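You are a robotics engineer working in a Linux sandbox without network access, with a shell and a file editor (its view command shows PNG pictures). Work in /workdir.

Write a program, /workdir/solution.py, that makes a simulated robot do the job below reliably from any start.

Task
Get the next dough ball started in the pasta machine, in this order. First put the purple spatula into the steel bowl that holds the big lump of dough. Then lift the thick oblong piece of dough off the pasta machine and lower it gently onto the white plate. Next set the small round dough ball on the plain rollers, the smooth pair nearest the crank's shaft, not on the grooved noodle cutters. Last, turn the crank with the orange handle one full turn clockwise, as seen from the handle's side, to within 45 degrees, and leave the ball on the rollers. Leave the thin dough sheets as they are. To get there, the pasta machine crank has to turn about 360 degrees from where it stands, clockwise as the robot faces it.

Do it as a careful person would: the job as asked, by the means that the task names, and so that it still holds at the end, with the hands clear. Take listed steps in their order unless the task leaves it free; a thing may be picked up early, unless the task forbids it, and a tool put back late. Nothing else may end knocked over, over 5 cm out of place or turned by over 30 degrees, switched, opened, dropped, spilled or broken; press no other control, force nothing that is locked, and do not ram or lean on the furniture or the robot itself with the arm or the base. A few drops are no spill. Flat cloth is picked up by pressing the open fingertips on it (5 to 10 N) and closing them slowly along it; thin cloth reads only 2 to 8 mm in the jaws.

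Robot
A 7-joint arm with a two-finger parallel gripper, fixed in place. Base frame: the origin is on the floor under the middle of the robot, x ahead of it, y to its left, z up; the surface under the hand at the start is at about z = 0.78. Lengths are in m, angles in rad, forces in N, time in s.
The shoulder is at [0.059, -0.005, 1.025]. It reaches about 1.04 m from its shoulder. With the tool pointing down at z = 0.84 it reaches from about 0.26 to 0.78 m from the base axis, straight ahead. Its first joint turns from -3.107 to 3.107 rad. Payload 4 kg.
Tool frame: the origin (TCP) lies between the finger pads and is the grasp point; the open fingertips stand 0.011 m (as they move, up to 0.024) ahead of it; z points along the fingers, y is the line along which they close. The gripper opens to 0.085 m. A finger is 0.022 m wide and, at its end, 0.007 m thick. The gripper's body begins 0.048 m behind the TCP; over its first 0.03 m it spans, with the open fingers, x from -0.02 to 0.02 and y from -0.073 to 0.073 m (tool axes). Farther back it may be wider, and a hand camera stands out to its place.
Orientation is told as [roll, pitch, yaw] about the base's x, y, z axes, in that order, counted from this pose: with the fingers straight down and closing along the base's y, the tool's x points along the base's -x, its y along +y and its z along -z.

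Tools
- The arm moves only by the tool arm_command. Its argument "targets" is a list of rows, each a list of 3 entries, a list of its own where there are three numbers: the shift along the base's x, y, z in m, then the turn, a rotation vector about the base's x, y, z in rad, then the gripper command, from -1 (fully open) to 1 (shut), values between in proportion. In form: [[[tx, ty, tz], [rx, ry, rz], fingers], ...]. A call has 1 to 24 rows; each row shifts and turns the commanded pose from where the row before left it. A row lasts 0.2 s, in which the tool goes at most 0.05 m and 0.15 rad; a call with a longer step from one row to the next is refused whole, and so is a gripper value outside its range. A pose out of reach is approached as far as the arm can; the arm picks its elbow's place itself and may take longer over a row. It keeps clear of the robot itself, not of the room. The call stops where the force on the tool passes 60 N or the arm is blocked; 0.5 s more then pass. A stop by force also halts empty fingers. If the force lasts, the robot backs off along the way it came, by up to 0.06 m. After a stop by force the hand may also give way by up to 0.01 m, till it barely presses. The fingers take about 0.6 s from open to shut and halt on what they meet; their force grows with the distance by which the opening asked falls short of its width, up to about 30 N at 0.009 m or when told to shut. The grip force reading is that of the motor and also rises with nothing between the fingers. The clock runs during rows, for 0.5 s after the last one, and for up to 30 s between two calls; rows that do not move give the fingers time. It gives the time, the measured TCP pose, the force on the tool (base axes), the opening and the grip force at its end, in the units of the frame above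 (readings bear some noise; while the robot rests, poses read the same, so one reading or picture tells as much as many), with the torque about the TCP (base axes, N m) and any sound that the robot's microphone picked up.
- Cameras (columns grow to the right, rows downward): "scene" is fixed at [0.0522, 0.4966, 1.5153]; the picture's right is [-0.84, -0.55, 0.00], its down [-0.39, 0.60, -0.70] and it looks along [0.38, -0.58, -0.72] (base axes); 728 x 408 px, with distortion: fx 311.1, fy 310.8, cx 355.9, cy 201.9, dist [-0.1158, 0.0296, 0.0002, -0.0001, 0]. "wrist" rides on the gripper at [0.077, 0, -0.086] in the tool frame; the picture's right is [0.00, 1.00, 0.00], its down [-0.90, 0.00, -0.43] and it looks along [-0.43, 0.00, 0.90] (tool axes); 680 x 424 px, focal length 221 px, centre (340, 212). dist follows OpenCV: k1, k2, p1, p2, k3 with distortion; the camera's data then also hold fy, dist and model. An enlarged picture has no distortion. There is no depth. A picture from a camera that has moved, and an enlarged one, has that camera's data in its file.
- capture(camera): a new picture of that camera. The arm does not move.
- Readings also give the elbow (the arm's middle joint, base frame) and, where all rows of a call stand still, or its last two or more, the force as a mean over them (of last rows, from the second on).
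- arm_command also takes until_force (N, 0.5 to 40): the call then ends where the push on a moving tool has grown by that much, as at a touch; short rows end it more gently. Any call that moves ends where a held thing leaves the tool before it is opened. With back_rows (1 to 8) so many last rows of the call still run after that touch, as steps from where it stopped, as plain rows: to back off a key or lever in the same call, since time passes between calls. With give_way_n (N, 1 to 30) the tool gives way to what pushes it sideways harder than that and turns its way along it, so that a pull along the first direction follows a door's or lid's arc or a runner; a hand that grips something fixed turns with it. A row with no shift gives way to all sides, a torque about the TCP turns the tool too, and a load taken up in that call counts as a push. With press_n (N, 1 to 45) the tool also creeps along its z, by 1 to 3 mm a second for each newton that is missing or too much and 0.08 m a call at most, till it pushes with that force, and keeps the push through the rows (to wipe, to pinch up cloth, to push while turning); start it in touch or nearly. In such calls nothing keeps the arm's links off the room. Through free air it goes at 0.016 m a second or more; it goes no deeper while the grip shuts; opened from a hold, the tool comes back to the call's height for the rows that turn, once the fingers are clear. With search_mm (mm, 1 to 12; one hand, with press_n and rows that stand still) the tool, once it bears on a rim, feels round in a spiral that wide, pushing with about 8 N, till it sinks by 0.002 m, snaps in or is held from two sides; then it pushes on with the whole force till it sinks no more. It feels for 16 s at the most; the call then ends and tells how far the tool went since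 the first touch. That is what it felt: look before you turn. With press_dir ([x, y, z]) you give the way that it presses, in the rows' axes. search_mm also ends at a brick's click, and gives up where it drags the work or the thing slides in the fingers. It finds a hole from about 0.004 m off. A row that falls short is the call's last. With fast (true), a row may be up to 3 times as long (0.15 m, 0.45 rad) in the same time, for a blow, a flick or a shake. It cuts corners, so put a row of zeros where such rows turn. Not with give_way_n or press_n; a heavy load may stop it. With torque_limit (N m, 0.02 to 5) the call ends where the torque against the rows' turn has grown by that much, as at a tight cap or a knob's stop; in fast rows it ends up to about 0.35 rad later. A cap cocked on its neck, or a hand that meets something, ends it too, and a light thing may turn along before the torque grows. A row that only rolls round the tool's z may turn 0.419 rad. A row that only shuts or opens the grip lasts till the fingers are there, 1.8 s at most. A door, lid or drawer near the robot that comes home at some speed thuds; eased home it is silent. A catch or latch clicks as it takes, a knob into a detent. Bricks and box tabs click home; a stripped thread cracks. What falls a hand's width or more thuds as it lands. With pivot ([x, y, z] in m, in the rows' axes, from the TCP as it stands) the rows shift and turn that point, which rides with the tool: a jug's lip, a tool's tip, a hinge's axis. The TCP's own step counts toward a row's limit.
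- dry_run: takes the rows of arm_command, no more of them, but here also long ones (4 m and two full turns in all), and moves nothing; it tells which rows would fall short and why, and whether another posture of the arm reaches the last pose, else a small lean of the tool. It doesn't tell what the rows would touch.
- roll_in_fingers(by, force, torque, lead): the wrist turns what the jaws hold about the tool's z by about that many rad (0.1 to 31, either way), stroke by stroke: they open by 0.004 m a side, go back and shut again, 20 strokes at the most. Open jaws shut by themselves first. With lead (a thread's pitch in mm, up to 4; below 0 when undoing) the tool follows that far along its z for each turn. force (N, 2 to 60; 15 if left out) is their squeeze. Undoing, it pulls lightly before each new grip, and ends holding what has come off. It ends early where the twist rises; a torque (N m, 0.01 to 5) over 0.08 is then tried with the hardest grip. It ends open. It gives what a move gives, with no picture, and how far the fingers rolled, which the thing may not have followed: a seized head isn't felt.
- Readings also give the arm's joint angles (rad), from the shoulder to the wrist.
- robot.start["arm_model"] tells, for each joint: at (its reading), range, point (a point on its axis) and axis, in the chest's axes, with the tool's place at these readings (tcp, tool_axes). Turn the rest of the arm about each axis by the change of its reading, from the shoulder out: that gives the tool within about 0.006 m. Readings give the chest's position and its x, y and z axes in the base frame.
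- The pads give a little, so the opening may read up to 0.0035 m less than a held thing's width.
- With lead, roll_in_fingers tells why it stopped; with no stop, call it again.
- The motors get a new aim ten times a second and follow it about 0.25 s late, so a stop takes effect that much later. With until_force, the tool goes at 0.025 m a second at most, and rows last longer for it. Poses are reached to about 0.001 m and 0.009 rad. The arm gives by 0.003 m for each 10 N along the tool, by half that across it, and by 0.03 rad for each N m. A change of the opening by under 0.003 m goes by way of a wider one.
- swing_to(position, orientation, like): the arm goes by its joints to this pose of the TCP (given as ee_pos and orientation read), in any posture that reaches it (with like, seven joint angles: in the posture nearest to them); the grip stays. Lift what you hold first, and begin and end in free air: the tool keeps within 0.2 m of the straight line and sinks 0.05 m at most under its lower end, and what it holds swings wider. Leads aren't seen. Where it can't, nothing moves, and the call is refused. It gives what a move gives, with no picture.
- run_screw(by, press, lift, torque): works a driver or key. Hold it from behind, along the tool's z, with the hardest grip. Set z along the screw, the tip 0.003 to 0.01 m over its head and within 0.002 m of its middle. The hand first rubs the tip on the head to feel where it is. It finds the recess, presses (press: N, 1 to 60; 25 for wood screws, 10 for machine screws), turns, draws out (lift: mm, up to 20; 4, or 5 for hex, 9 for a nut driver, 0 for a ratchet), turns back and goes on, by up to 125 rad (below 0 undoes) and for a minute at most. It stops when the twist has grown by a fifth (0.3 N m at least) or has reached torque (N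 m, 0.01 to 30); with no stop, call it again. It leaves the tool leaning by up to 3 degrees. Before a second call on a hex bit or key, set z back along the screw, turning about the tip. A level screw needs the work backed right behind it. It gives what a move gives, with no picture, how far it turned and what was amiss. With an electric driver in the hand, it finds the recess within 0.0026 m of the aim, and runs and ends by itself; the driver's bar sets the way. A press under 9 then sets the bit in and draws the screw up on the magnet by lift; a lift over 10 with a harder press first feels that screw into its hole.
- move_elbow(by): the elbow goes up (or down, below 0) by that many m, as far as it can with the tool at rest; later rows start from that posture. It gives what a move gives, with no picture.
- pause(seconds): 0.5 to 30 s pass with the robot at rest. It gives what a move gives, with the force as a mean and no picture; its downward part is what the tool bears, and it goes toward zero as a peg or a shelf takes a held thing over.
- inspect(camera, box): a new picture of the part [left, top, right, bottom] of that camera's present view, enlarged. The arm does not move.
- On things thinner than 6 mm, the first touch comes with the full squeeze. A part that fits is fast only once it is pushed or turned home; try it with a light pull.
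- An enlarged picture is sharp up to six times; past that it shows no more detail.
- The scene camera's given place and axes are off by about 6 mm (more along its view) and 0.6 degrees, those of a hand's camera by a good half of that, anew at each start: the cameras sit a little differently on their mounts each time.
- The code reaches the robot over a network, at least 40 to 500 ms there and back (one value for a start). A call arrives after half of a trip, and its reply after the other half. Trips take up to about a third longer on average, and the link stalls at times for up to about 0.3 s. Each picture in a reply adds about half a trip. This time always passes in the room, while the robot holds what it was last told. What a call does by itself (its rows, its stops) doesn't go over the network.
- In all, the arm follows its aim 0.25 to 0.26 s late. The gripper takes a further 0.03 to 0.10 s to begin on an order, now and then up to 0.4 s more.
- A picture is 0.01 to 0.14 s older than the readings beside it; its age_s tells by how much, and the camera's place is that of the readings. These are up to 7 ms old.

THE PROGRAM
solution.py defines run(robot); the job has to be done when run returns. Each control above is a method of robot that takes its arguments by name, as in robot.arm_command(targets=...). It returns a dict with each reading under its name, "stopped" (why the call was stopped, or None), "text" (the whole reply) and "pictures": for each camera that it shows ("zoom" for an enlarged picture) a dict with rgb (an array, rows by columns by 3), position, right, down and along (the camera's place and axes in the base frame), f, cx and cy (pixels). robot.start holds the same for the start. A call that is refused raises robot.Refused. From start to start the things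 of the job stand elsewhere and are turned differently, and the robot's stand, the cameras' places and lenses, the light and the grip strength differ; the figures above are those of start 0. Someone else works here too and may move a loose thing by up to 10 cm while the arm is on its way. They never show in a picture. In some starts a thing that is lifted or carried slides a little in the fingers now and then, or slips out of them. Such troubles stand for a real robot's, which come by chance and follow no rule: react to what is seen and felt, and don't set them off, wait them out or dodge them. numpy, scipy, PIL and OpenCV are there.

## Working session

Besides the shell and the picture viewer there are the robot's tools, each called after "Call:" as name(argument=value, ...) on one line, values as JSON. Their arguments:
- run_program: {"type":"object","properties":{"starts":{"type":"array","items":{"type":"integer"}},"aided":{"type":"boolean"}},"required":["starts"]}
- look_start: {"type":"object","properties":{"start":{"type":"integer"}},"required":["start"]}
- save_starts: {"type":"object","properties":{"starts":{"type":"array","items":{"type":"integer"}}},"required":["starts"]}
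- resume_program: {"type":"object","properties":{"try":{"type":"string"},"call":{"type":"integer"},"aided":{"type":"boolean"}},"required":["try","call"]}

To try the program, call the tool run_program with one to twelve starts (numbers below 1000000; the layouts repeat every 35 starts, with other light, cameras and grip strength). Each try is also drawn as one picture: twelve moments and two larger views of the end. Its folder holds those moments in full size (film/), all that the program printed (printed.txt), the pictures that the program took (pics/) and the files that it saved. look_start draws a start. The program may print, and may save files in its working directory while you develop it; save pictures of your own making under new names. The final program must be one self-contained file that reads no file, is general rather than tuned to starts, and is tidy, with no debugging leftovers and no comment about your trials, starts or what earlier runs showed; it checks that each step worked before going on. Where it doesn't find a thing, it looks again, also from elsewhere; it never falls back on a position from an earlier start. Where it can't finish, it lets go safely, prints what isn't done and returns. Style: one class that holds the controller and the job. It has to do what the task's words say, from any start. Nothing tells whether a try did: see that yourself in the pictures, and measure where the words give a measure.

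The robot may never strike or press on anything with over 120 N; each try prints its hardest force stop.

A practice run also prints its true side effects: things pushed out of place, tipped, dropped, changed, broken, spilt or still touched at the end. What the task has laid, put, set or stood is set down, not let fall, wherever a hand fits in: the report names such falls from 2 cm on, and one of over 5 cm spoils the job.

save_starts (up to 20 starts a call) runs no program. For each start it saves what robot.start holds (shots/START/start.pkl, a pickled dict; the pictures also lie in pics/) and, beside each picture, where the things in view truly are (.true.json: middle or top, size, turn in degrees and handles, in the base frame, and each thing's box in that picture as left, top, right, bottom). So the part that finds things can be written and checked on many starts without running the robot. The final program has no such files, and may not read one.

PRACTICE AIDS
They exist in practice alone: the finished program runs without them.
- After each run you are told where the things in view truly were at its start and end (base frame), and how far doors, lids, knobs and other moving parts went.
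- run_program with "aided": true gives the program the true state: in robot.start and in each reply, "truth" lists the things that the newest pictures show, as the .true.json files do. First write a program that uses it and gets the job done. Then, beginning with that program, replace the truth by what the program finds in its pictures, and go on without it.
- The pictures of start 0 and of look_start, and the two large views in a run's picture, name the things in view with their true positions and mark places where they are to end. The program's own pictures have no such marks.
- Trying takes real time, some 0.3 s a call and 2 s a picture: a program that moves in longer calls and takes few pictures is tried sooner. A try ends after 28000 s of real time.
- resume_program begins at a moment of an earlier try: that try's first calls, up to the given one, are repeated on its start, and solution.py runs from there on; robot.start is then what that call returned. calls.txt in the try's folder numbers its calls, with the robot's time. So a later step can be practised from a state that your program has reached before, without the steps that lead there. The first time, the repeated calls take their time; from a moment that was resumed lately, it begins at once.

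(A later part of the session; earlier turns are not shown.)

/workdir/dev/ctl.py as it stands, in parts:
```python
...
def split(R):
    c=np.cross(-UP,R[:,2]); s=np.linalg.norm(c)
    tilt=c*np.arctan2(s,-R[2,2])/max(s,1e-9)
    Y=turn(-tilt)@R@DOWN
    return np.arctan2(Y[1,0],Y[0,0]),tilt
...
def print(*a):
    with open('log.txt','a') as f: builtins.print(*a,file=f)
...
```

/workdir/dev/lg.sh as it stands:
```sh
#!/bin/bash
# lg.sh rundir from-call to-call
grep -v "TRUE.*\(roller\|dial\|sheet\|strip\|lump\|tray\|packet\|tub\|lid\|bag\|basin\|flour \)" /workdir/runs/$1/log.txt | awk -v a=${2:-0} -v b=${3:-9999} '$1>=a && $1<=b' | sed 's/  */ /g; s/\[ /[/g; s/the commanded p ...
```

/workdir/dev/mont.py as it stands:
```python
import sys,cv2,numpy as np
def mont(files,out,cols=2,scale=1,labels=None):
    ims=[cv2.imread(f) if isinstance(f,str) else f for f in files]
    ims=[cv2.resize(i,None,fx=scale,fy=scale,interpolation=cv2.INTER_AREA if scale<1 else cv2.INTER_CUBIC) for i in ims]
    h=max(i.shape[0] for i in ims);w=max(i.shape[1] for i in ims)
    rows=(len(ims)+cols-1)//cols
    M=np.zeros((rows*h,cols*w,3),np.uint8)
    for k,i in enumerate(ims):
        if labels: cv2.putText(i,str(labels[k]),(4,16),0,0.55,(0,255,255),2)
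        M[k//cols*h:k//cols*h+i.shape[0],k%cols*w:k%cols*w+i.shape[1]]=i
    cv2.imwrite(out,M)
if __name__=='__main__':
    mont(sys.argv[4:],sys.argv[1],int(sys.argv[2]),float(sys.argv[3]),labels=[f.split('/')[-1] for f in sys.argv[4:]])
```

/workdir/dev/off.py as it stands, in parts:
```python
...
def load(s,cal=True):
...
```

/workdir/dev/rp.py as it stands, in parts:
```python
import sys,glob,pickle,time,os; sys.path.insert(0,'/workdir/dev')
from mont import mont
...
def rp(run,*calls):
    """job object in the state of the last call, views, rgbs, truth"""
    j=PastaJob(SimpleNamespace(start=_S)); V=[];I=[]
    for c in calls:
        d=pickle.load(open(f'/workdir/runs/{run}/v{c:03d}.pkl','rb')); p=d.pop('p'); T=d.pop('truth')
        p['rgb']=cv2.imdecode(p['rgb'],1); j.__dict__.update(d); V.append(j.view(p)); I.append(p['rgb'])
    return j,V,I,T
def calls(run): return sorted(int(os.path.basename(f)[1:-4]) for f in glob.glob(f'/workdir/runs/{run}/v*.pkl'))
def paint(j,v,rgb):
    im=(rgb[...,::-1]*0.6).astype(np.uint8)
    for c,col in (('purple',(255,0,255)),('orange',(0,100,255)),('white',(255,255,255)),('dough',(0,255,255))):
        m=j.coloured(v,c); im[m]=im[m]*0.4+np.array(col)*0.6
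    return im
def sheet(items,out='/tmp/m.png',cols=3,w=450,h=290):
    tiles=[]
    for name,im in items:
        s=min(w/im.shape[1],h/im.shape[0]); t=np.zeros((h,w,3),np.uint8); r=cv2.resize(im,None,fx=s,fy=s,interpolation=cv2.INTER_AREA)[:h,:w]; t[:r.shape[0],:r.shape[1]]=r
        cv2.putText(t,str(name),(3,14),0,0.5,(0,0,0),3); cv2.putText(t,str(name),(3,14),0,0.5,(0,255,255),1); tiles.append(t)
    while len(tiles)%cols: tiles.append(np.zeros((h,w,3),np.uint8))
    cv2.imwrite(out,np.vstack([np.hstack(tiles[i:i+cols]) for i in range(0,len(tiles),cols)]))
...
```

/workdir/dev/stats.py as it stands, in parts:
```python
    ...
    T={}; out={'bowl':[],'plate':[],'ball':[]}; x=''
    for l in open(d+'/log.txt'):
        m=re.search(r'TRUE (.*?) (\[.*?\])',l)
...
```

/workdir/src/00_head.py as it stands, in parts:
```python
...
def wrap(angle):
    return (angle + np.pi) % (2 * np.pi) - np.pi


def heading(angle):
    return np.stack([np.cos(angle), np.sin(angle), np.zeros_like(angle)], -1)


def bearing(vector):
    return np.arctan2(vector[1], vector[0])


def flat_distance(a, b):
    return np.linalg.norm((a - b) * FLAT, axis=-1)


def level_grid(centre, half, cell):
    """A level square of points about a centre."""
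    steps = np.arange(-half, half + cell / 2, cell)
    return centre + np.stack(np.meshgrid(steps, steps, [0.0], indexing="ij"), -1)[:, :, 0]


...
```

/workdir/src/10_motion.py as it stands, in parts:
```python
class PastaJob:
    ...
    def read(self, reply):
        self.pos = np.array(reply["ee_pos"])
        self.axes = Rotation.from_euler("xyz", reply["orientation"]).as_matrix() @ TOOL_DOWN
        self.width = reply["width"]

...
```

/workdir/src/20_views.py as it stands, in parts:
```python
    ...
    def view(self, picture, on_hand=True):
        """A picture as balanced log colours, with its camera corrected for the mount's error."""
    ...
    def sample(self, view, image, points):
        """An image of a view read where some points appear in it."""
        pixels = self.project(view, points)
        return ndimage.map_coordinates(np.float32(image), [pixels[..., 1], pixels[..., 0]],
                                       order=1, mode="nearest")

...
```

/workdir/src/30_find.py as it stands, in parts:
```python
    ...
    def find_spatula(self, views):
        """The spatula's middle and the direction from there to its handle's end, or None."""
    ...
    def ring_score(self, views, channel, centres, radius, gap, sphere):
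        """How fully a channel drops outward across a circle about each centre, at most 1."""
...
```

Call:
run_program(starts=[12,13,14,15,16,17,18,19,40], aided=true)

```text
start 12: the program ran to its end; ended at 233 s after 161 calls; force stops 0; side effects: none; picture: runs/015_start12/film.png
truly, at the start (base frame, m): purple spatula middle [0.522, -0.196, 0.784], turned -151.0 degrees; floury dough bowl middle [0.666, 0.1, 0.827], turned 112.0 degrees; flattened dough piece middle [0.532, -0.447, 0.901]; side plate middle [0.311, 0.183, 0.79], turned 136.0 degrees; dough ball middle [0.864, 0.007, 0.795]; pasta machine rollers top [0.566, -0.434, 0.893], turned -93.0 degrees; pasta machine crank middle [0.503, -0.395, 0.871], turned to -0.0 degrees (shut 0.0, open 360.0)
truly, at the end (base frame, m): purple spatula middle [0.597, 0.09, 0.868], turned -125.0 degrees; floury dough bowl middle [0.666, 0.1, 0.827], turned 112.0 degrees; flattened dough piece middle [0.305, 0.194, 0.792]; side plate middle [0.311, 0.183, 0.79], turned 136.0 degrees; dough ball middle [0.568, -0.431, 0.912]; pasta machine rollers top [0.566, -0.434, 0.893], turned -93.0 degrees; pasta machine crank middle [0.503, -0.395, 0.871], turned to -0.3 degrees (shut 0.0, open 360.0); dough lump middle [0.666, 0.082, 0.827]; dough sheet middle [0.676, -0.185, 0.782]; dough sheet middle [0.74, -0.185, 0.782]; plain roller middle [0.566, -0.448, 0.88], turned to -0.3 degrees (shut 0.0, open 360.0); dough sheet middle [0.804, -0.176, 0.782]; thickness dial middle [0.668, -0.436, 0.88], turned to 45.0 degrees (shut 0.0, open 270.0)
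truly, parts that move: pasta machine crank turns from 0 (shut) to 360 (open) degrees: -0 at the start, -0.3 to -0 on the way, -0.3 at the end; plain roller turns from 0 (shut) to 360 (open) degrees: -0 at the start, -0.3 to -0 on the way, -0.3 at the end; thickness dial turns from 0 (shut) to 270 (open) degrees: 45 at the start, 45 to 45 on the way, 45 at the end; right wide noodle roller turns from 0 (shut) to 360 (open) degrees: 0 at the start, 0 to 0 on the way, 0 at the end; left fine noodle roller turns from 0 (shut) to 360 (open) degrees: 0 at the start, 0 to 0 on the way, 0 at the end; right fine noodle roller turns from 0 (shut) to 360 (open) degrees: 0 at the start, 0 to 0 on the way, 0 at the end; left wide noodle roller turns from 0 (shut) to 360 (open) degrees: 0 at the start, 0 to 0 on the way, 0 at the end
Starting over: a place that the job needs is out of reach.
Starting over: a place that the job needs is out of reach.
Starting over: a place that the job needs is out of reach.
Starting over: a place that the job needs is out of reach.
Not done: set the ball on the plain rollers; turn the crank; leave the ball on the rollers.

start 13: the program ran to its end; ended at 289 s after 194 calls; force stops 0; side effects: spatula was dropped, not set down; purple spatula was let fall 11 cm into its place; picture: runs/015_start13/film.png
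truly, at the start (base frame, m): purple spatula middle [0.335, -0.214, 0.784], turned 171.0 degrees; floury dough bowl middle [0.615, 0.096, 0.827], turned 85.0 degrees; flattened dough piece middle [0.532, -0.447, 0.901]; side plate middle [0.306, 0.073, 0.79], turned 48.0 degrees; dough ball middle [0.864, 0.007, 0.795]; pasta machine rollers top [0.566, -0.434, 0.893], turned -93.0 degrees; pasta machine crank middle [0.503, -0.395, 0.871], turned to -0.0 degrees (shut 0.0, open 360.0); dough lump middle [0.606, 0.081, 0.827]
truly, at the end (base frame, m): purple spatula middle [0.563, 0.107, 0.867], turned -142.0 degrees; floury dough bowl middle [0.615, 0.096, 0.827], turned 85.0 degrees; flattened dough piece middle [0.303, 0.087, 0.792]; side plate middle [0.306, 0.073, 0.79], turned 48.0 degrees; dough ball middle [0.566, -0.434, 0.911]; pasta machine rollers top [0.566, -0.434, 0.893], turned -93.0 degrees; pasta machine crank middle [0.503, -0.395, 0.873], turned to 363.5 degrees (shut 0.0, open 360.0); plain roller middle [0.566, -0.448, 0.88], turned to 363.5 degrees (shut 0.0, open 360.0); left wide noodle roller middle [0.563, -0.5, 0.887], turned to 0.0 degrees (shut 0.0, open 360.0); thickness dial middle [0.668, -0.436, 0.88], turned to 45.0 degrees (shut 0.0, open 270.0); dough sheet middle [0.676, -0.185, 0.782]; right wide noodle roller middle [0.562, -0.517, 0.887], turned to 0.0 degrees (shut 0.0, open 360.0); left fine noodle roller middle [0.561, -0.535, 0.887], turned to 0.0 degrees (shut 0.0, open 360.0); right fine noodle roller middle [0.56, -0.552, 0.887], turned to 0.0 degrees (shut 0.0, open 360.0); dough sheet middle [0.74, -0.186, 0.782]; dough lump middle [0.607, 0.08, 0.827]
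truly, parts that move: pasta machine crank turns from 0 (shut) to 360 (open) degrees: -0 at the start, -0.4 to 363.5 on the way, 363.5 at the end; plain roller turns from 0 (shut) to 360 (open) degrees: -0 at the start, -0.4 to 363.5 on the way, 363.5 at the end; thickness dial turns from 0 (shut) to 270 (open) degrees: 45 at the start, 45 to 45 on the way, 45 at the end; right wide noodle roller turns from 0 (shut) to 360 (open) degrees: 0 at the start, 0 to 0 on the way, 0 at the end; left fine noodle roller turns from 0 (shut) to 360 (open) degrees: 0 at the start, 0 to 0 on the way, 0 at the end; right fine noodle roller turns from 0 (shut) to 360 (open) degrees: 0 at the start, 0 to 0 on the way, 0 at the end; left wide noodle roller turns from 0 (shut) to 360 (open) degrees: 0 at the start, 0 to 0 on the way, 0 at the end
Starting over: stopped in row 5: the held thing left the tool; the commanded pose is now the measured one.
The job is done.

start 14: the program ran to its end; ended at 271 s after 167 calls; force stops 0; side effects: none; picture: runs/015_start14/film.png
truly, at the start (base frame, m): purple spatula middle [0.577, -0.206, 0.784], turned 83.0 degrees; floury dough bowl middle [0.622, 0.118, 0.827], turned -5.0 degrees; flattened dough piece middle [0.532, -0.447, 0.901]; side plate middle [0.325, 0.086, 0.79], turned 41.0 degrees; dough ball middle [0.864, 0.007, 0.795]; pasta machine rollers top [0.566, -0.434, 0.893], turned -93.0 degrees; pasta machine crank middle [0.503, -0.395, 0.871], turned to -0.0 degrees (shut 0.0, open 360.0); dough lump middle [0.607, 0.127, 0.827]
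truly, at the end (base frame, m): purple spatula middle [0.654, 0.183, 0.869], turned 112.0 degrees; floury dough bowl middle [0.622, 0.118, 0.827], turned -5.0 degrees; flattened dough piece middle [0.324, 0.098, 0.793]; side plate middle [0.325, 0.086, 0.79], turned 41.0 degrees; dough ball middle [0.566, -0.432, 0.911]; pasta machine rollers top [0.566, -0.434, 0.893], turned -93.0 degrees; pasta machine crank middle [0.503, -0.395, 0.872], turned to 362.4 degrees (shut 0.0, open 360.0); plain roller middle [0.566, -0.448, 0.88], turned to 362.4 degrees (shut 0.0, open 360.0); dough sheet middle [0.676, -0.185, 0.782]; thickness dial middle [0.668, -0.436, 0.88], turned to 45.0 degrees (shut 0.0, open 270.0); left wide noodle roller middle [0.563, -0.5, 0.887], turned to 0.0 degrees (shut 0.0, open 360.0); dough sheet middle [0.74, -0.186, 0.782]; right wide noodle roller middle [0.562, -0.517, 0.887], turned to 0.0 degrees (shut 0.0, open 360.0); left fine noodle roller middle [0.561, -0.535, 0.887], turned to 0.0 degrees (shut 0.0, open 360.0); dough lump middle [0.606, 0.126, 0.827]; right fine noodle roller middle [0.56, -0.552, 0.887], turned to 0.0 degrees (shut 0.0, open 360.0)
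truly, parts that move: pasta machine crank turns from 0 (shut) to 360 (open) degrees: -0 at the start, -0.3 to 362.5 on the way, 362.4 at the end; plain roller turns from 0 (shut) to 360 (open) degrees: -0 at the start, -0.3 to 362.5 on the way, 362.4 at the end; thickness dial turns from 0 (shut) to 270 (open) degrees: 45 at the start, 45 to 45 on the way, 45 at the end; right wide noodle roller turns from 0 (shut) to 360 (open) degrees: 0 at the start, 0 to 0 on the way, 0 at the end; left wide noodle roller turns from 0 (shut) to 360 (open) degrees: 0 at the start, 0 to 0 on the way, 0 at the end; left fine noodle roller turns from 0 (shut) to 360 (open) degrees: 0 at the start, 0 to 0 on the way, 0 at the end; right fine noodle roller turns from 0 (shut) to 360 (open) degrees: 0 at the start, 0 to 0 on the way, 0 at the end
The job is done.

start 15: the program ran to its end; ended at 272 s after 165 calls; force stops 0; side effects: none; picture: runs/015_start15/film.png
truly, at the start (base frame, m): purple spatula middle [0.42, -0.119, 0.784], turned -19.0 degrees; floury dough bowl middle [0.653, 0.148, 0.827], turned 82.0 degrees; flattened dough piece middle [0.532, -0.447, 0.901]; side plate middle [0.355, 0.118, 0.79], turned -173.0 degrees; dough ball middle [0.864, 0.007, 0.795]; pasta machine rollers top [0.566, -0.434, 0.893], turned -93.0 degrees; pasta machine crank middle [0.503, -0.395, 0.871], turned to -0.0 degrees (shut 0.0, open 360.0); dough lump middle [0.644, 0.133, 0.827]
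truly, at the end (base frame, m): purple spatula middle [0.697, 0.194, 0.869], turned -5.0 degrees; floury dough bowl middle [0.653, 0.148, 0.827], turned 82.0 degrees; flattened dough piece middle [0.355, 0.126, 0.792]; side plate middle [0.355, 0.118, 0.79], turned -173.0 degrees; dough ball middle [0.567, -0.433, 0.912]; pasta machine rollers top [0.566, -0.434, 0.893], turned -93.0 degrees; pasta machine crank middle [0.503, -0.395, 0.873], turned to 363.8 degrees (shut 0.0, open 360.0); dough sheet middle [0.676, -0.185, 0.782]; dough lump middle [0.644, 0.133, 0.827]; dough sheet middle [0.74, -0.186, 0.782]; plain roller middle [0.566, -0.448, 0.88], turned to 363.8 degrees (shut 0.0, open 360.0); dough sheet middle [0.804, -0.176, 0.782]; left wide noodle roller middle [0.563, -0.5, 0.887], turned to 0.0 degrees (shut 0.0, open 360.0)
truly, parts that move: pasta machine crank turns from 0 (shut) to 360 (open) degrees: -0 at the start, -0.3 to 363.8 on the way, 363.8 at the end; plain roller turns from 0 (shut) to 360 (open) degrees: -0 at the start, -0.3 to 363.8 on the way, 363.8 at the end; thickness dial turns from 0 (shut) to 270 (open) degrees: 45 at the start, 45 to 45 on the way, 45 at the end; right wide noodle roller turns from 0 (shut) to 360 (open) degrees: 0 at the start, 0 to 0 on the way, 0 at the end; left fine noodle roller turns from 0 (shut) to 360 (open) degrees: 0 at the start, 0 to 0 on the way, 0 at the end; right fine noodle roller turns from 0 (shut) to 360 (open) degrees: 0 at the start, 0 to 0 on the way, 0 at the end; left wide noodle roller turns from 0 (shut) to 360 (open) degrees: 0 at the start, 0 to 0 on the way, 0 at the end
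Starting over: stopped in row 5: the held thing left the tool; the commanded pose is now the measured one.
The job is done.

start 16: the program ran to its end; ended at 286 s after 184 calls; force stops 0; side effects: none; picture: runs/015_start16/film.png
truly, at the start (base frame, m): purple spatula middle [0.387, -0.232, 0.784], turned -4.0 degrees; floury dough bowl middle [0.692, 0.109, 0.827], turned -170.0 degrees; flattened dough piece middle [0.532, -0.447, 0.901]; side plate middle [0.307, 0.066, 0.79], turned 102.0 degrees; dough ball middle [0.864, 0.007, 0.795]; pasta machine rollers top [0.566, -0.434, 0.893], turned -93.0 degrees; pasta machine crank middle [0.503, -0.395, 0.871], turned to -0.0 degrees (shut 0.0, open 360.0)
truly, at the end (base frame, m): purple spatula middle [0.641, 0.143, 0.869], turned 100.0 degrees; floury dough bowl middle [0.692, 0.109, 0.827], turned -170.0 degrees; flattened dough piece middle [0.307, 0.08, 0.793]; side plate middle [0.307, 0.066, 0.79], turned 102.0 degrees; dough ball middle [0.566, -0.43, 0.91]; pasta machine rollers top [0.566, -0.434, 0.893], turned -93.0 degrees; pasta machine crank middle [0.503, -0.395, 0.871], turned to -0.3 degrees (shut 0.0, open 360.0); plain roller middle [0.566, -0.448, 0.88], turned to -0.3 degrees (shut 0.0, open 360.0); left wide noodle roller middle [0.563, -0.5, 0.887], turned to 0.0 degrees (shut 0.0, open 360.0); right wide noodle roller middle [0.562, -0.517, 0.887], turned to 0.0 degrees (shut 0.0, open 360.0); left fine noodle roller middle [0.561, -0.535, 0.887], turned to 0.0 degrees (shut 0.0, open 360.0); thickness dial middle [0.668, -0.436, 0.88], turned to 45.0 degrees (shut 0.0, open 270.0); right fine noodle roller middle [0.56, -0.552, 0.887], turned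 to 0.0 degrees (shut 0.0, open 360.0); dough sheet middle [0.676, -0.185, 0.782]; baking powder lid middle [0.75, -0.485, 0.884], turned 100.0 degrees; dough sheet middle [0.74, -0.186, 0.782]
truly, parts that move: pasta machine crank turns from 0 (shut) to 360 (open) degrees: -0 at the start, -0.3 to -0 on the way, -0.3 at the end; plain roller turns from 0 (shut) to 360 (open) degrees: -0 at the start, -0.3 to -0 on the way, -0.3 at the end; right wide noodle roller turns from 0 (shut) to 360 (open) degrees: 0 at the start, 0 to 0 on the way, 0 at the end; left fine noodle roller turns from 0 (shut) to 360 (open) degrees: 0 at the start, 0 to 0 on the way, 0 at the end; thickness dial turns from 0 (shut) to 270 (open) degrees: 45 at the start, 45 to 45 on the way, 45 at the end; right fine noodle roller turns from 0 (shut) to 360 (open) degrees: 0 at the start, 0 to 0 on the way, 0 at the end; left wide noodle roller turns from 0 (shut) to 360 (open) degrees: 0 at the start, 0 to 0 on the way, 0 at the end
Starting over: the spatula has been moved.
Starting over: a place that the job needs is out of reach.
Starting over: a place that the job needs is out of reach.
Starting over: a place that the job needs is out of reach.
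Starting over: a place that the job needs is out of reach.
Not done: set the ball on the plain rollers; turn the crank; leave the ball on the rollers.

start 17: the program ran to its end; ended at 267 s after 169 calls; force stops 0; side effects: none; picture: runs/015_start17/film.png
truly, at the start (base frame, m): purple spatula middle [0.556, -0.173, 0.784], turned 107.0 degrees; floury dough bowl middle [0.653, 0.132, 0.827], turned 78.0 degrees; flattened dough piece middle [0.532, -0.447, 0.901]; side plate middle [0.326, -0.003, 0.79], turned 114.0 degrees; dough ball middle [0.864, 0.007, 0.795]; pasta machine rollers top [0.566, -0.434, 0.893], turned -93.0 degrees; pasta machine crank middle [0.503, -0.395, 0.871], turned to -0.0 degrees (shut 0.0, open 360.0)
truly, at the end (base frame, m): purple spatula middle [0.586, 0.149, 0.869], turned -147.0 degrees; floury dough bowl middle [0.653, 0.132, 0.827], turned 78.0 degrees; flattened dough piece middle [0.328, 0.01, 0.792]; side plate middle [0.326, -0.003, 0.79], turned 114.0 degrees; dough ball middle [0.567, -0.435, 0.912]; pasta machine rollers top [0.566, -0.434, 0.893], turned -93.0 degrees; pasta machine crank middle [0.503, -0.395, 0.873], turned to 364.5 degrees (shut 0.0, open 360.0); dough sheet middle [0.676, -0.185, 0.782]; plain roller middle [0.566, -0.448, 0.88], turned to 364.5 degrees (shut 0.0, open 360.0); thickness dial middle [0.668, -0.436, 0.88], turned to 45.0 degrees (shut 0.0, open 270.0); dough sheet middle [0.74, -0.186, 0.782]; left wide noodle roller middle [0.563, -0.5, 0.887], turned to 0.0 degrees (shut 0.0, open 360.0); dough lump middle [0.643, 0.117, 0.827]; right wide noodle roller middle [0.562, -0.517, 0.887], turned to 0.0 degrees (shut 0.0, open 360.0);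 left fine noodle roller middle [0.561, -0.535, 0.887], turned to 0.0 degrees (shut 0.0, open 360.0); dough sheet middle [0.804, -0.176, 0.782]
truly, parts that move: pasta machine crank turns from 0 (shut) to 360 (open) degrees: -0 at the start, -0.5 to 364.5 on the way, 364.5 at the end; plain roller turns from 0 (shut) to 360 (open) degrees: -0 at the start, -0.5 to 364.5 on the way, 364.5 at the end; thickness dial turns from 0 (shut) to 270 (open) degrees: 45 at the start, 45 to 45 on the way, 45 at the end; left wide noodle roller turns from 0 (shut) to 360 (open) degrees: 0 at the start, 0 to 0 on the way, 0 at the end; right wide noodle roller turns from 0 (shut) to 360 (open) degrees: 0 at the start, 0 to 0 on the way, 0 at the end; left fine noodle roller turns from 0 (shut) to 360 (open) degrees: 0 at the start, 0 to 0 on the way, 0 at the end; right fine noodle roller turns from 0 (shut) to 360 (open) degrees: 0 at the start, 0 to 0 on the way, 0 at the end
The job is done.

start 18: the program ran to its end; ended at 286 s after 166 calls; force stops 0; side effects: none; picture: runs/015_start18/film.png
truly, at the start (base frame, m): purple spatula middle [0.61, -0.232, 0.784], turned 81.0 degrees; floury dough bowl middle [0.665, 0.103, 0.827], turned 15.0 degrees; flattened dough piece middle [0.532, -0.447, 0.901]; side plate middle [0.373, 0.143, 0.79], turned 104.0 degrees; dough ball middle [0.864, 0.007, 0.795]; pasta machine rollers top [0.566, -0.434, 0.893], turned -93.0 degrees; pasta machine crank middle [0.503, -0.395, 0.871], turned to -0.0 degrees (shut 0.0, open 360.0); plain roller middle [0.566, -0.448, 0.88], turned to -0.0 degrees (shut 0.0, open 360.0); left wide noodle roller middle [0.563, -0.5, 0.887], turned to 0.0 degrees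 (shut 0.0, open 360.0); right wide noodle roller middle [0.562, -0.517, 0.887], turned to 0.0 degrees (shut 0.0, open 360.0); thickness dial middle [0.668, -0.436, 0.88], turned to 45.0 degrees (shut 0.0, open 270.0); left fine noodle roller middle [0.561, -0.535, 0.887], turned to 0.0 degrees (shut 0.0, open 360.0); dough sheet middle [0.676, -0.185, 0.782]; right fine noodle roller middle [0.56, -0.552, 0.887], turned to 0.0 degrees (shut 0.0, open 360.0)
truly, at the end (base frame, m): purple spatula middle [0.666, 0.172, 0.869], turned 137.0 degrees; floury dough bowl middle [0.665, 0.103, 0.827], turned 15.0 degrees; flattened dough piece middle [0.369, 0.151, 0.792]; side plate middle [0.373, 0.143, 0.79], turned 104.0 degrees; dough ball middle [0.568, -0.431, 0.91]; pasta machine rollers top [0.566, -0.434, 0.893], turned -93.0 degrees; pasta machine crank middle [0.503, -0.395, 0.872], turned to 360.8 degrees (shut 0.0, open 360.0); plain roller middle [0.566, -0.448, 0.88], turned to 360.8 degrees (shut 0.0, open 360.0); dough sheet middle [0.676, -0.185, 0.782]; thickness dial middle [0.668, -0.436, 0.88], turned to 45.0 degrees (shut 0.0, open 270.0); left wide noodle roller middle [0.563, -0.5, 0.887], turned to 0.0 degrees (shut 0.0, open 360.0); right wide noodle roller middle [0.562, -0.517, 0.887], turned to 0.0 degrees (shut 0.0, open 360.0); dough sheet middle [0.74, -0.186, 0.782]; left fine noodle roller middle [0.561, -0.535, 0.887], turned to 0.0 degrees (shut 0.0, open 360.0); dough lump middle [0.648, 0.105, 0.827]; right fine noodle roller middle [0.56, -0.552, 0.887], turned to 0.0 degrees (shut 0.0, open 360.0)
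truly, parts that move: pasta machine crank turns from 0 (shut) to 360 (open) degrees: -0 at the start, -0.5 to 360.8 on the way, 360.8 at the end; plain roller turns from 0 (shut) to 360 (open) degrees: -0 at the start, -0.5 to 360.8 on the way, 360.8 at the end; left wide noodle roller turns from 0 (shut) to 360 (open) degrees: 0 at the start, 0 to 0 on the way, 0 at the end; right wide noodle roller turns from 0 (shut) to 360 (open) degrees: 0 at the start, 0 to 0 on the way, 0 at the end; thickness dial turns from 0 (shut) to 270 (open) degrees: 45 at the start, 45 to 45 on the way, 45 at the end; left fine noodle roller turns from 0 (shut) to 360 (open) degrees: 0 at the start, 0 to 0 on the way, 0 at the end; right fine noodle roller turns from 0 (shut) to 360 (open) degrees: 0 at the start, 0 to 0 on the way, 0 at the end
The job is done.

start 19: the program ran to its end; ended at 319 s after 168 calls; force stops 0; side effects: none; picture: runs/015_start19/film.png
truly, at the start (base frame, m): purple spatula middle [0.474, -0.183, 0.784], turned -24.0 degrees; floury dough bowl middle [0.636, 0.057, 0.827], turned 1.0 degrees; flattened dough piece middle [0.532, -0.447, 0.901]; side plate middle [0.307, 0.065, 0.79], turned 8.0 degrees; dough ball middle [0.864, 0.007, 0.795]; pasta machine rollers top [0.566, -0.434, 0.893], turned -93.0 degrees; pasta machine crank middle [0.503, -0.395, 0.871], turned to -0.0 degrees (shut 0.0, open 360.0)
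truly, at the end (base frame, m): purple spatula middle [0.654, 0.123, 0.869], turned 123.0 degrees; floury dough bowl middle [0.636, 0.057, 0.827], turned 1.0 degrees; flattened dough piece middle [0.305, 0.081, 0.792]; side plate middle [0.307, 0.065, 0.79], turned 8.0 degrees; dough ball middle [0.569, -0.432, 0.911]; pasta machine rollers top [0.566, -0.434, 0.893], turned -93.0 degrees; pasta machine crank middle [0.503, -0.395, 0.872], turned to 360.8 degrees (shut 0.0, open 360.0); dough lump middle [0.62, 0.064, 0.827]; dough sheet middle [0.676, -0.185, 0.782]; plain roller middle [0.566, -0.448, 0.88], turned to 360.8 degrees (shut 0.0, open 360.0); dough sheet middle [0.74, -0.186, 0.782]; thickness dial middle [0.668, -0.436, 0.88], turned to 45.0 degrees (shut 0.0, open 270.0); left wide noodle roller middle [0.563, -0.5, 0.887], turned to 0.0 degrees (shut 0.0, open 360.0); dough sheet middle [0.804, -0.176, 0.782]; right wide noodle roller middle [0.562, -0.517, 0.887], turned to 0.0 degrees (shut 0.0, open 360.0)
truly, parts that move: pasta machine crank turns from 0 (shut) to 360 (open) degrees: -0 at the start, -0.6 to 360.8 on the way, 360.8 at the end; plain roller turns from 0 (shut) to 360 (open) degrees: -0 at the start, -0.6 to 360.8 on the way, 360.8 at the end; right wide noodle roller turns from 0 (shut) to 360 (open) degrees: 0 at the start, 0 to 0 on the way, 0 at the end; thickness dial turns from 0 (shut) to 270 (open) degrees: 45 at the start, 45 to 45 on the way, 45 at the end; left fine noodle roller turns from 0 (shut) to 360 (open) degrees: 0 at the start, 0 to 0 on the way, 0 at the end; right fine noodle roller turns from 0 (shut) to 360 (open) degrees: 0 at the start, 0 to 0 on the way, 0 at the end; left wide noodle roller turns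 from 0 (shut) to 360 (open) degrees: 0 at the start, 0 to 0 on the way, 0 at the end
The job is done.

start 40: the program ran to its end; ended at 289 s after 171 calls; force stops 0; side effects: none; picture: runs/015_start40/film.png
truly, at the start (base frame, m): purple spatula middle [0.583, -0.112, 0.787], turned 118.0 degrees; floury dough bowl middle [0.608, 0.208, 0.827], turned -90.0 degrees; flattened dough piece middle [0.532, -0.397, 0.901]; side plate middle [0.283, -0.082, 0.79], turned 4.0 degrees; dough ball middle [0.864, 0.057, 0.795]; pasta machine rollers top [0.566, -0.384, 0.893], turned -93.0 degrees; pasta machine crank middle [0.503, -0.345, 0.871], turned to -0.0 degrees (shut 0.0, open 360.0)
truly, at the end (base frame, m): purple spatula middle [0.578, 0.15, 0.869], turned -169.0 degrees; floury dough bowl middle [0.608, 0.209, 0.827], turned -90.0 degrees; flattened dough piece middle [0.292, -0.07, 0.793]; side plate middle [0.283, -0.082, 0.79], turned 4.0 degrees; dough ball middle [0.567, -0.384, 0.911]; pasta machine rollers top [0.566, -0.384, 0.893], turned -93.0 degrees; pasta machine crank middle [0.503, -0.344, 0.873], turned to 364.8 degrees (shut 0.0, open 360.0); dough sheet middle [0.662, -0.137, 0.782]; plain roller middle [0.566, -0.398, 0.88], turned to 364.8 degrees (shut 0.0, open 360.0); dough sheet middle [0.74, -0.135, 0.782]; thickness dial middle [0.668, -0.386, 0.88], turned to 45.0 degrees (shut 0.0, open 270.0); left wide noodle roller middle [0.563, -0.449, 0.887], turned to 0.0 degrees (shut 0.0, open 360.0); right wide noodle roller middle [0.562, -0.466, 0.887], turned to 0.0 degrees (shut 0.0, open 360.0); dough lump middle [0.616, 0.225, 0.827]; dough sheet middle [0.804, -0.126, 0.782]; left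 fine noodle roller middle [0.561, -0.485, 0.887], turned to 0.0 degrees (shut 0.0, open 360.0)
truly, parts that move: pasta machine crank turns from 0 (shut) to 360 (open) degrees: -0 at the start, -0.3 to 364.8 on the way, 364.8 at the end; plain roller turns from 0 (shut) to 360 (open) degrees: -0 at the start, -0.3 to 364.8 on the way, 364.8 at the end; thickness dial turns from 0 (shut) to 270 (open) degrees: 45 at the start, 45 to 45 on the way, 45 at the end; left wide noodle roller turns from 0 (shut) to 360 (open) degrees: 0 at the start, 0 to 0 on the way, 0 at the end; right wide noodle roller turns from 0 (shut) to 360 (open) degrees: 0 at the start, 0 to 0 on the way, 0 at the end; left fine noodle roller turns from 0 (shut) to 360 (open) degrees: 0 at the start, 0 to 0 on the way, 0 at the end; right fine noodle roller turns from 0 (shut) to 360 (open) degrees: 0 at the start, 0 to 0 on the way, 0 at the end
The job is done.
```

```bash
cd /workdir && dev/lg.sh 015_start13 30 85 | grep -v "^ *[0-9]* [0-9.]* >" | cut -c1-125; echo ---15; dev/lg.sh 015_start15 | grep -B5 -A8 "left the tool;  *$" | cut -c1-125; echo ---12; dev/lg.sh 015_start12 108 125| cut -c1-125
```

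```text
 32 52.4 = find_spatula ([0.3332 -0.2136 0.7856] [-0.9879 0.1548 -0.0042]) 
 32 52.4 = locate_spatula (view view) 
 32 52.4 = roomiest ([0.3263 -0.2125 0.8018] <(3, 3)>) [-0.16 0. ]
 38 65.6 CALL arm_command 3 [0.326 -0.2129 0.8031] F [0.1, 0.2, 0.3] w 0.0361 ommanded pose now lies on the row's line, as fa
 40 67.7 = take None (([0.326 , -0.2128, 0.8042]), 0.0202, 41.9, [-0.428, 0.506, 0.34, 2.194, -0.358, 0.49, 0.885])
 41 68.5 TRUE purple spatula [0.334, -0.214, 0.787] 171.0 0 
 42 70.5 TRUE purple spatula [0.335, -0.214, 0.823] 171.0 0 
 43 72.6 TRUE purple spatula [0.335, -0.214, 0.949] 171.0 0 
 43 72.6 = grasp_spatula (-1.0000 [0.0073 -0.0003 0.0212]) 
 43 72.6 = spatula_rest ([0.5619 0.0887 0.8735] [-0.5347 -0.8002 0.2715]) 
 44 76.8 TRUE purple spatula [0.562, 0.09, 0.963] -123.0 16 
 45 76.8 = find_bowl [0.6151 0.0965 0.872 ] 0.45
 46 82.4 TRUE purple spatula [0.562, 0.09, 0.893] -124.0 16 
 47 83.9 CALL arm_command 2.5 [0.5621 0.0874 0.9076] F [-0.3, -1.0, -1.4] w 0.0202 ommanded pose now lies on the row's line, 
 47 83.9 TRUE purple spatula [0.563, 0.09, 0.885] -124.0 16 
 48 83.9 = find_bowl [0.7075 0.0509 0.872 ] 0.39
 49 85.2 TRUE purple spatula [0.57, 0.105, 0.946] -124.0 16 
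 50 87.8 TRUE purple spatula [0.658, 0.108, 0.997] -175.0 4 
 52 88.8 TRUE purple spatula [0.662, 0.048, 0.995] -175.0 7 
 54 89.9 TRUE purple spatula [0.667, -0.011, 0.995] -175.0 7 
 55 89.9 = find_bowl [0.6144 0.0957 0.872 ] 0.48
 55 89.9 = find_bowl [0.6141 0.0956 0.872 ] 0.42
 56 91.5 TRUE purple spatula [0.579, 0.03, 0.996] -170.0 7 
 58 92.6 TRUE purple spatula [0.569, 0.089, 0.996] -170.0 7 
 60 93.7 TRUE purple spatula [0.558, 0.149, 0.995] -170.0 7 
 61 93.7 = find_bowl [0.6147 0.0948 0.872 ] 0.53
 61 93.7 = find_bowl [0.6144 0.0958 0.872 ] 0.48
 61 93.7 = locate_bowl (view view view) 
 61 93.7 = spatula_rest ([0.5618 0.0884 0.8735] [-0.5347 -0.8002 0.2715]) 
 62 97.9 TRUE purple spatula [0.562, 0.089, 0.955] -124.0 27 
 63 97.9 = find_bowl [0.6154 0.0969 0.872 ] 0.5
 64 103.4 TRUE purple spatula [0.561, 0.09, 0.886] -123.0 26 
 65 104.7 CALL arm_command 2.5 [0.5611 0.0879 0.9129] F [-1.0, -0.9, 0.8] w 0.0196 ommanded pose now lies on the row's line, 
 65 104.7 TRUE purple spatula [0.561, 0.089, 0.883] -124.0 24 
 66 104.7 = find_bowl [0.7036 0.0496 0.872 ] 0.39
 67 105.8 TRUE purple spatula [0.57, 0.102, 0.94] -124.0 24 
 68 108.6 TRUE purple spatula [0.654, 0.106, 0.994] -176.0 8 
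 70 109.7 TRUE purple spatula [0.658, 0.046, 0.991] -176.0 13 
 72 111.5 TRUE purple spatula [0.663, -0.013, 0.991] -176.0 13 
 73 111.5 = find_bowl [0.6161 0.0958 0.872 ] 0.49
 73 111.5 = find_bowl [0.6143 0.0962 0.872 ] 0.43
 74 113.2 TRUE purple spatula [0.58, 0.03, 0.99] -170.0 13 
 76 114.3 TRUE purple spatula [0.57, 0.087, 0.991] -170.0 13 
 78 116.1 TRUE purple spatula [0.561, 0.145, 0.992] -170.0 13 
 79 116.1 = find_bowl [0.6149 0.0947 0.872 ] 0.56
 79 116.1 = find_bowl [0.6145 0.0959 0.872 ] 0.52
 79 116.1 = locate_bowl (view view view) 
 79 116.1 = spatula_rest ([0.562 0.0884 0.8735] [-0.5347 -0.8002 0.2715]) 
 80 119.4 CALL arm_command [0.5534 0.1285 1.0131] F [0.2, -0.1, -1.4] w 0.0 e held thing left the tool;  
 80 119.4 TRUE purple spatula [0.563, 0.107, 0.867] -142.0 161 
 80 119.4 ! move_spatula Mishap('stopped in row 5: the held thing left the tool; ')
 82 122.0 = release None (([0.555 , 0.1317, 1.0534]), 0.0, 33.5, [0.316, 0.538, 0.058, 1.112, 0.017, 1.548, 0.131])
---15
 44 78.8 = grasp_spatula (1.0000 [-0.0065 -0.0001 0.0211]) 
 44 78.8 = spatula_rest ([0.6983 0.1879 0.8702] [0.9922 0. 0.1247]) 
 45 83.7 TRUE purple spatula [0.698, 0.186, 0.953] 0.0 17 
 46 83.7 = find_bowl [0.6532 0.1477 0.8722] 0.54
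 47 89.4 TRUE purple spatula [0.7, 0.188, 0.883] 0.0 15 
 48 90.9 CALL arm_command 2.5 [0.7022 0.1877 0.9021] F [-0.2, 0.1, 0.8] w 0.0002 e held thing left the tool;  
 48 90.9 TRUE purple spatula [0.697, 0.194, 0.869] -5.0 22 
 48 90.9 ! move_spatula Mishap('stopped in row 5: the held thing left the tool; ')
 48 90.9 > recover
 51 94.8 = release None (([0.693 , 0.1875, 0.9676]), 0.0201, 0.1, [0.401, 0.833, 0.255, 0.853, -0.159, 1.351, -0.211])
 52 96.4 > spatula_in_bowl
 56 100.2 = find_spatula ([0.6847 0.1945 0.7852] [0.9968 -0.0796 0. ]) 
 56 100.2 = find_bowl [0.6533 0.1478 0.8722] 0.72
 56 100.2 = spatula_in_bowl True 
---12
108 175.3 = holds_dough True 
109 178.1 CALL arm_command 1.5 [0.5678 -0.4332 0.9235] F [0.4, 0.1, 0.5] w 0.0252 ommanded pose now lies on the row's line, a
109 178.1 TRUE dough ball [0.568, -0.431, 0.912] 
112 182.0 = release None (([0.5673, -0.4342, 0.969 ]), 0.0503, 0.1, [-0.627, 1.004, 0.372, 0.496, -0.311, 1.67, -0.82])
112 182.0 > ball_on_rollers
116 186.3 = find_ball [0.5668 -0.4253 0.9083] 0.7
116 186.3 = ball_on_rollers False 
116 186.3 > move_ball
116 186.3 > locate_ball
120 189.7 = find_ball [0.5675 -0.4253 0.9083] 0.7
120 189.7 = locate_ball [0.5675 -0.4253 0.9083] 
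120 189.7 ! roomiest Mishap('a place that the job needs is out of reach')
120 189.7 ! move_ball Mishap('a place that the job needs is out of reach')
120 189.7 > recover
122 192.9 = release None (([0.5386, -0.3507, 1.1657]), 0.0702, 0.0, [-0.604, 0.794, 0.202, 0.26, -0.164, 2.03, -0.03])
123 194.1 > ball_on_rollers
```

```bash
cd /workdir && cat > dev/t12.py <<'EOF'
import sys,re; sys.path.insert(0,'/workdir/dev')
from rp import *
def warm(j,v,cs):
    return np.max([j.ring_score([v],lambda v:v.warmth,cs,r,0.005,False) for r in (0.118,)],0)
def edge(j,v,cs,r=0.126,g=0.002):
    a=heading(np.linspace(0,2*np.pi,96,endpoint=False)); t=0
    pi,po=cs[:,None]+(r-g)*a,cs[:,None]+(r+g)*a
    seen=j.seen(v,pi)&j.seen(v,po)
    for im,k in((v.light,.15),(v.warmth,.05),(v.redness,.05)):
        t=t+abs(j.sample(v,im,pi)-j.sample(v,im,po))/k
    return (seen*t/(t+3)).sum(1)/(seen.sum(1)+10)
def inside(j,v,cs):
    a=heading(np.linspace(0,2*np.pi,64,endpoint=False))
    pi,po=cs[:,None]+0.108*a,cs[:,None]+0.122*a
    seen=j.seen(v,pi)&j.seen(v,po)
    wi,wo=j.sample(v,v.warmth,pi),j.sample(v,v.warmth,po); ri=j.sample(v,v.redness,pi)
    seen&=~((ri>0.12)&(wi<0.25))
    d=wi-wo
    return (seen*d/(abs(d)+0.1)).sum(1)/(seen.sum(1)+10)
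for d in sorted(glob.glob('runs/01[125]_*')):
    run=d[5:]; L=open(d+'/log.txt').read().split('\n')
    for i,l in enumerate(L):
        if 'CALL arm_command 2.5' in l:
            c=int(l.split()[0])+1
            if c not in calls(run): continue
            j,V,I,T=rp(run,c); v=V[0]; b=np.array(T['floury dough bowl']['centre']); b[2]=j.origin[2]-0.1+0.094
            g=level_grid(b,0.12,0.004).reshape(-1,3); r=flat_distance(g,b); o=''
            for f in (warm,edge,inside):
                s=f(j,v,g); far=(r>0.045)&(r<0.12)
                m=ndimage.maximum_filter(s.reshape(61,61),7).ravel()
                o+=' | %s near %.2f far max %.2f p80 %.2f'%(f.__name__,s[r<0.013].max(),s[far].max(),np.percentile(m[far],80))
            print(run[2:],c,o)
EOF
python dev/t12.py
```

```text
1_start1 50  | warm near 0.47 far max 0.30 p80 0.19 | edge near 0.55 far max 0.44 p80 0.34 | inside near 0.50 far max 0.32 p80 0.23
1_start8 49  | warm near 0.49 far max 0.27 p80 0.19 | edge near 0.61 far max 0.43 p80 0.36 | inside near 0.53 far max 0.32 p80 0.21
1_start9 78  | warm near 0.43 far max 0.30 p80 0.22 | edge near 0.44 far max 0.43 p80 0.38 | inside near 0.48 far max 0.32 p80 0.26
2_start10 81  | warm near 0.44 far max 0.30 p80 0.18 | edge near 0.51 far max 0.40 p80 0.34 | inside near 0.51 far max 0.34 p80 0.22
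2_start11 50  | warm near 0.42 far max 0.27 p80 0.18 | edge near 0.45 far max 0.40 p80 0.36 | inside near 0.46 far max 0.33 p80 0.22
2_start2 73  | warm near 0.38 far max 0.30 p80 0.19 | edge near 0.52 far max 0.39 p80 0.36 | inside near 0.46 far max 0.35 p80 0.22
2_start2 87  | warm near 0.44 far max 0.22 p80 0.17 | edge near 0.54 far max 0.39 p80 0.33 | inside near 0.48 far max 0.34 p80 0.25
2_start2 101  | warm near 0.49 far max 0.18 p80 0.13 | edge near 0.50 far max 0.46 p80 0.36 | inside near 0.55 far max 0.24 p80 0.18
2_start3 47  | warm near 0.49 far max 0.24 p80 0.17 | edge near 0.55 far max 0.42 p80 0.37 | inside near 0.54 far max 0.25 p80 0.19
2_start4 50  | warm near 0.37 far max 0.28 p80 0.20 | edge near 0.47 far max 0.40 p80 0.36 | inside near 0.43 far max 0.32 p80 0.24
2_start5 83  | warm near 0.46 far max 0.28 p80 0.19 | edge near 0.53 far max 0.39 p80 0.35 | inside near 0.50 far max 0.30 p80 0.24
2_start6 47  | warm near 0.39 far max 0.24 p80 0.19 | edge near 0.51 far max 0.44 p80 0.37 | inside near 0.43 far max 0.28 p80 0.22
2_start7 49  | warm near 0.56 far max 0.29 p80 0.15 | edge near 0.63 far max 0.40 p80 0.34 | inside near 0.59 far max 0.29 p80 0.16
5_start12 50  | warm near 0.39 far max 0.35 p80 0.21 | edge near 0.50 far max 0.44 p80 0.36 | inside near 0.44 far max 0.39 p80 0.27
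5_start13 48  | warm near 0.40 far max 0.29 p80 0.19 | edge near 0.56 far max 0.42 p80 0.34 | inside near 0.45 far max 0.39 p80 0.24
5_start13 66  | warm near 0.40 far max 0.31 p80 0.18 | edge near 0.56 far max 0.39 p80 0.34 | inside near 0.46 far max 0.40 p80 0.25
5_start14 51  | warm near 0.45 far max 0.25 p80 0.20 | edge near 0.51 far max 0.40 p80 0.35 | inside near 0.48 far max 0.30 p80 0.25
5_start16 73  | warm near 0.55 far max 0.21 p80 0.15 | edge near 0.53 far max 0.41 p80 0.37 | inside near 0.59 far max 0.23 p80 0.17
5_start17 51  | warm near 0.36 far max 0.30 p80 0.19 | edge near 0.48 far max 0.39 p80 0.36 | inside near 0.42 far max 0.34 p80 0.24
5_start18 51  | warm near 0.44 far max 0.31 p80 0.21 | edge near 0.55 far max 0.43 p80 0.37 | inside near 0.48 far max 0.35 p80 0.26
5_start19 51  | warm near 0.53 far max 0.27 p80 0.15 | edge near 0.63 far max 0.38 p80 0.34 | inside near 0.58 far max 0.32 p80 0.19
5_start40 55  | warm near 0.42 far max 0.29 p80 0.18 | edge near 0.52 far max 0.45 p80 0.35 | inside near 0.48 far max 0.31 p80 0.23
```

```bash
cd /workdir && cat > dev/t13.py <<'EOF'
import sys,re; sys.path.insert(0,'/workdir/dev')
from rp import *
items=[]; E=[]
for d in sorted(glob.glob('runs/'+(sys.argv[1] if len(sys.argv)>1 else '01[125]')+'_*')):
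    run=d[5:]; o=''
    if run=='011_start5': continue
    for l in open(d+'/log.txt'):
        if '= find_spatula' in l:
            c=int(l.split()[0]); cs=[x for x in calls(run) if x<=c][-(5 if c<12 else 2):]
            j,V,I,T=rp(run,*cs); t=T['purple spatula']
            if c<12:
                k=rp(run,calls(run)[5])[0]; j.mount_error,j.cast,j.table=k.mount_error,k.cast,k.table
                V=[j.view({**(p:=pickle.load(open(f'{d}/v{x:03d}.pkl','rb'))['p']),'rgb':cv2.imdecode(p['rgb'],1)}) for x in cs]
            f=j.find_spatula(V)
            if f is None: o+=f' [{c} None]'; bad=True
            else:
                e=(f[0]-t['centre'])*1000; ye=np.degrees(wrap(bearing(f[1])-np.radians(t['yaw']))); o+=' [%d%s %.0f %.0f %.0f y%.1f p%.2f]'%(c,'B' if t['centre'][2]>0.83 else '',*e,ye,f[1][2]); bad=np.linalg.norm(e)>10
            if bad and c>12: items+=[(f'{run} {x}',paint(j,v,i)) for x,v,i in zip(cs,V,I)][:1]
    print(run[2:],o)
sheet(items[:9])
EOF
python dev/t13.py
```

```text
1_start1  [10 0 -1 -2 y0.3 p0.04] [32 -1 1 1 y0.6 p-0.00] [57B -2 -1 4 y1.1 p0.23]
1_start8  [10 -3 2 5 y1.1 p0.08] [32 1 2 1 y-0.2 p0.01] [56B 0 1 3 y0.4 p0.25]
1_start9  [10 0 -0 2 y-0.2 p0.01] [32 -0 -0 0 y-0.1 p-0.00] [51 None] [61 0 -0 0 y0.4 p0.01] [85B -0 -1 3 y0.3 p0.20]
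2_start10  [10 -0 1 1 y0.1 p-0.01] [32 0 1 -0 y0.1 p0.00] [52 0 1 -0 y-0.7 p0.02] [62 -0 1 1 y-0.0 p-0.00] [88B -1 1 1 y0.3 p0.16]
2_start11  [10 0 0 -1 y0.4 p0.01] [32 -0 1 2 y0.7 p-0.00] [57B -2 0 0 y0.1 p0.24]
2_start2  [10 0 1 6 y0.5 p-0.02] [32 1 0 3 y0.6 p-0.00] [44 -1 2 2 y1.1 p-0.02] [54 0 1 3 y0.3 p-0.01] [107B -1 1 6 y0.6 p0.18]
2_start3  [10 0 0 -1 y0.1 p0.02] [32 -0 -1 -0 y0.1 p-0.00] [54B -11 -0 -81 y-0.6 p0.00]
2_start4  [10 0 -1 -1 y0.3 p-0.01] [32 0 -0 2 y0.5 p-0.01] [57B -1 -2 5 y-0.2 p0.19]
2_start5  [10 -0 -1 -0 y0.3 p0.00] [32 -1 -1 1 y0.0 p-0.01] [54 -2 1 -2 y1.1 p-0.04] [64 -1 1 0 y0.5 p-0.01] [90B 0 0 0 y0.4 p0.21]
2_start6  [10 -0 1 2 y0.6 p-0.01] [32 -1 0 2 y0.5 p-0.01] [54B 0 -0 4 y0.8 p0.23]
2_start7  [10 1 3 -1 y-0.4 p-0.09] [32 -1 -1 -0 y-0.3 p0.00] [56B -1 -23 -84 y-2.2 p0.00]
5_start12  [10 1 1 2 y0.2 p0.03] [32 -1 0 4 y0.7 p-0.01] [57B -1 -1 2 y0.8 p0.23]
5_start13  [10 -0 -0 0 y0.1 p0.01] [32 -2 0 2 y0.1 p-0.00] [87B 0 0 2 y-0.8 p0.20]
5_start14  [10 -0 0 0 y0.1 p-0.00] [32 -1 1 -0 y0.0 p-0.01] [58B -1 1 -1 y0.3 p0.21]
5_start15  [10 2 0 1 y-0.1 p-0.03] [32 1 1 2 y0.3 p0.00] [56B -12 1 -84 y0.4 p0.00]
5_start16  [10 -0 2 2 y0.2 p-0.01] [32 -0 1 5 y0.4 p-0.01] [45 None] [55 2 1 5 y0.8 p-0.02] [80B -1 -0 5 y0.4 p0.19]
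5_start17  [10 -0 -0 2 y0.5 p0.01] [32 -1 0 2 y0.5 p-0.02] [58B -2 -1 1 y0.4 p0.20]
5_start18  [10 -0 0 -0 y0.8 p0.01] [32 -0 2 -1 y0.5 p-0.01] [58B 0 -0 3 y-0.3 p0.18]
5_start19  [10 0 0 1 y0.8 p0.01] [32 0 0 1 y0.6 p0.01] [58B 1 0 0 y0.3 p0.23]
5_start40  [10 0 -1 -1 y0.4 p0.01] [32 -1 -1 0 y0.1 p-0.03] [62B 0 -0 -0 y-0.3 p0.24]
```

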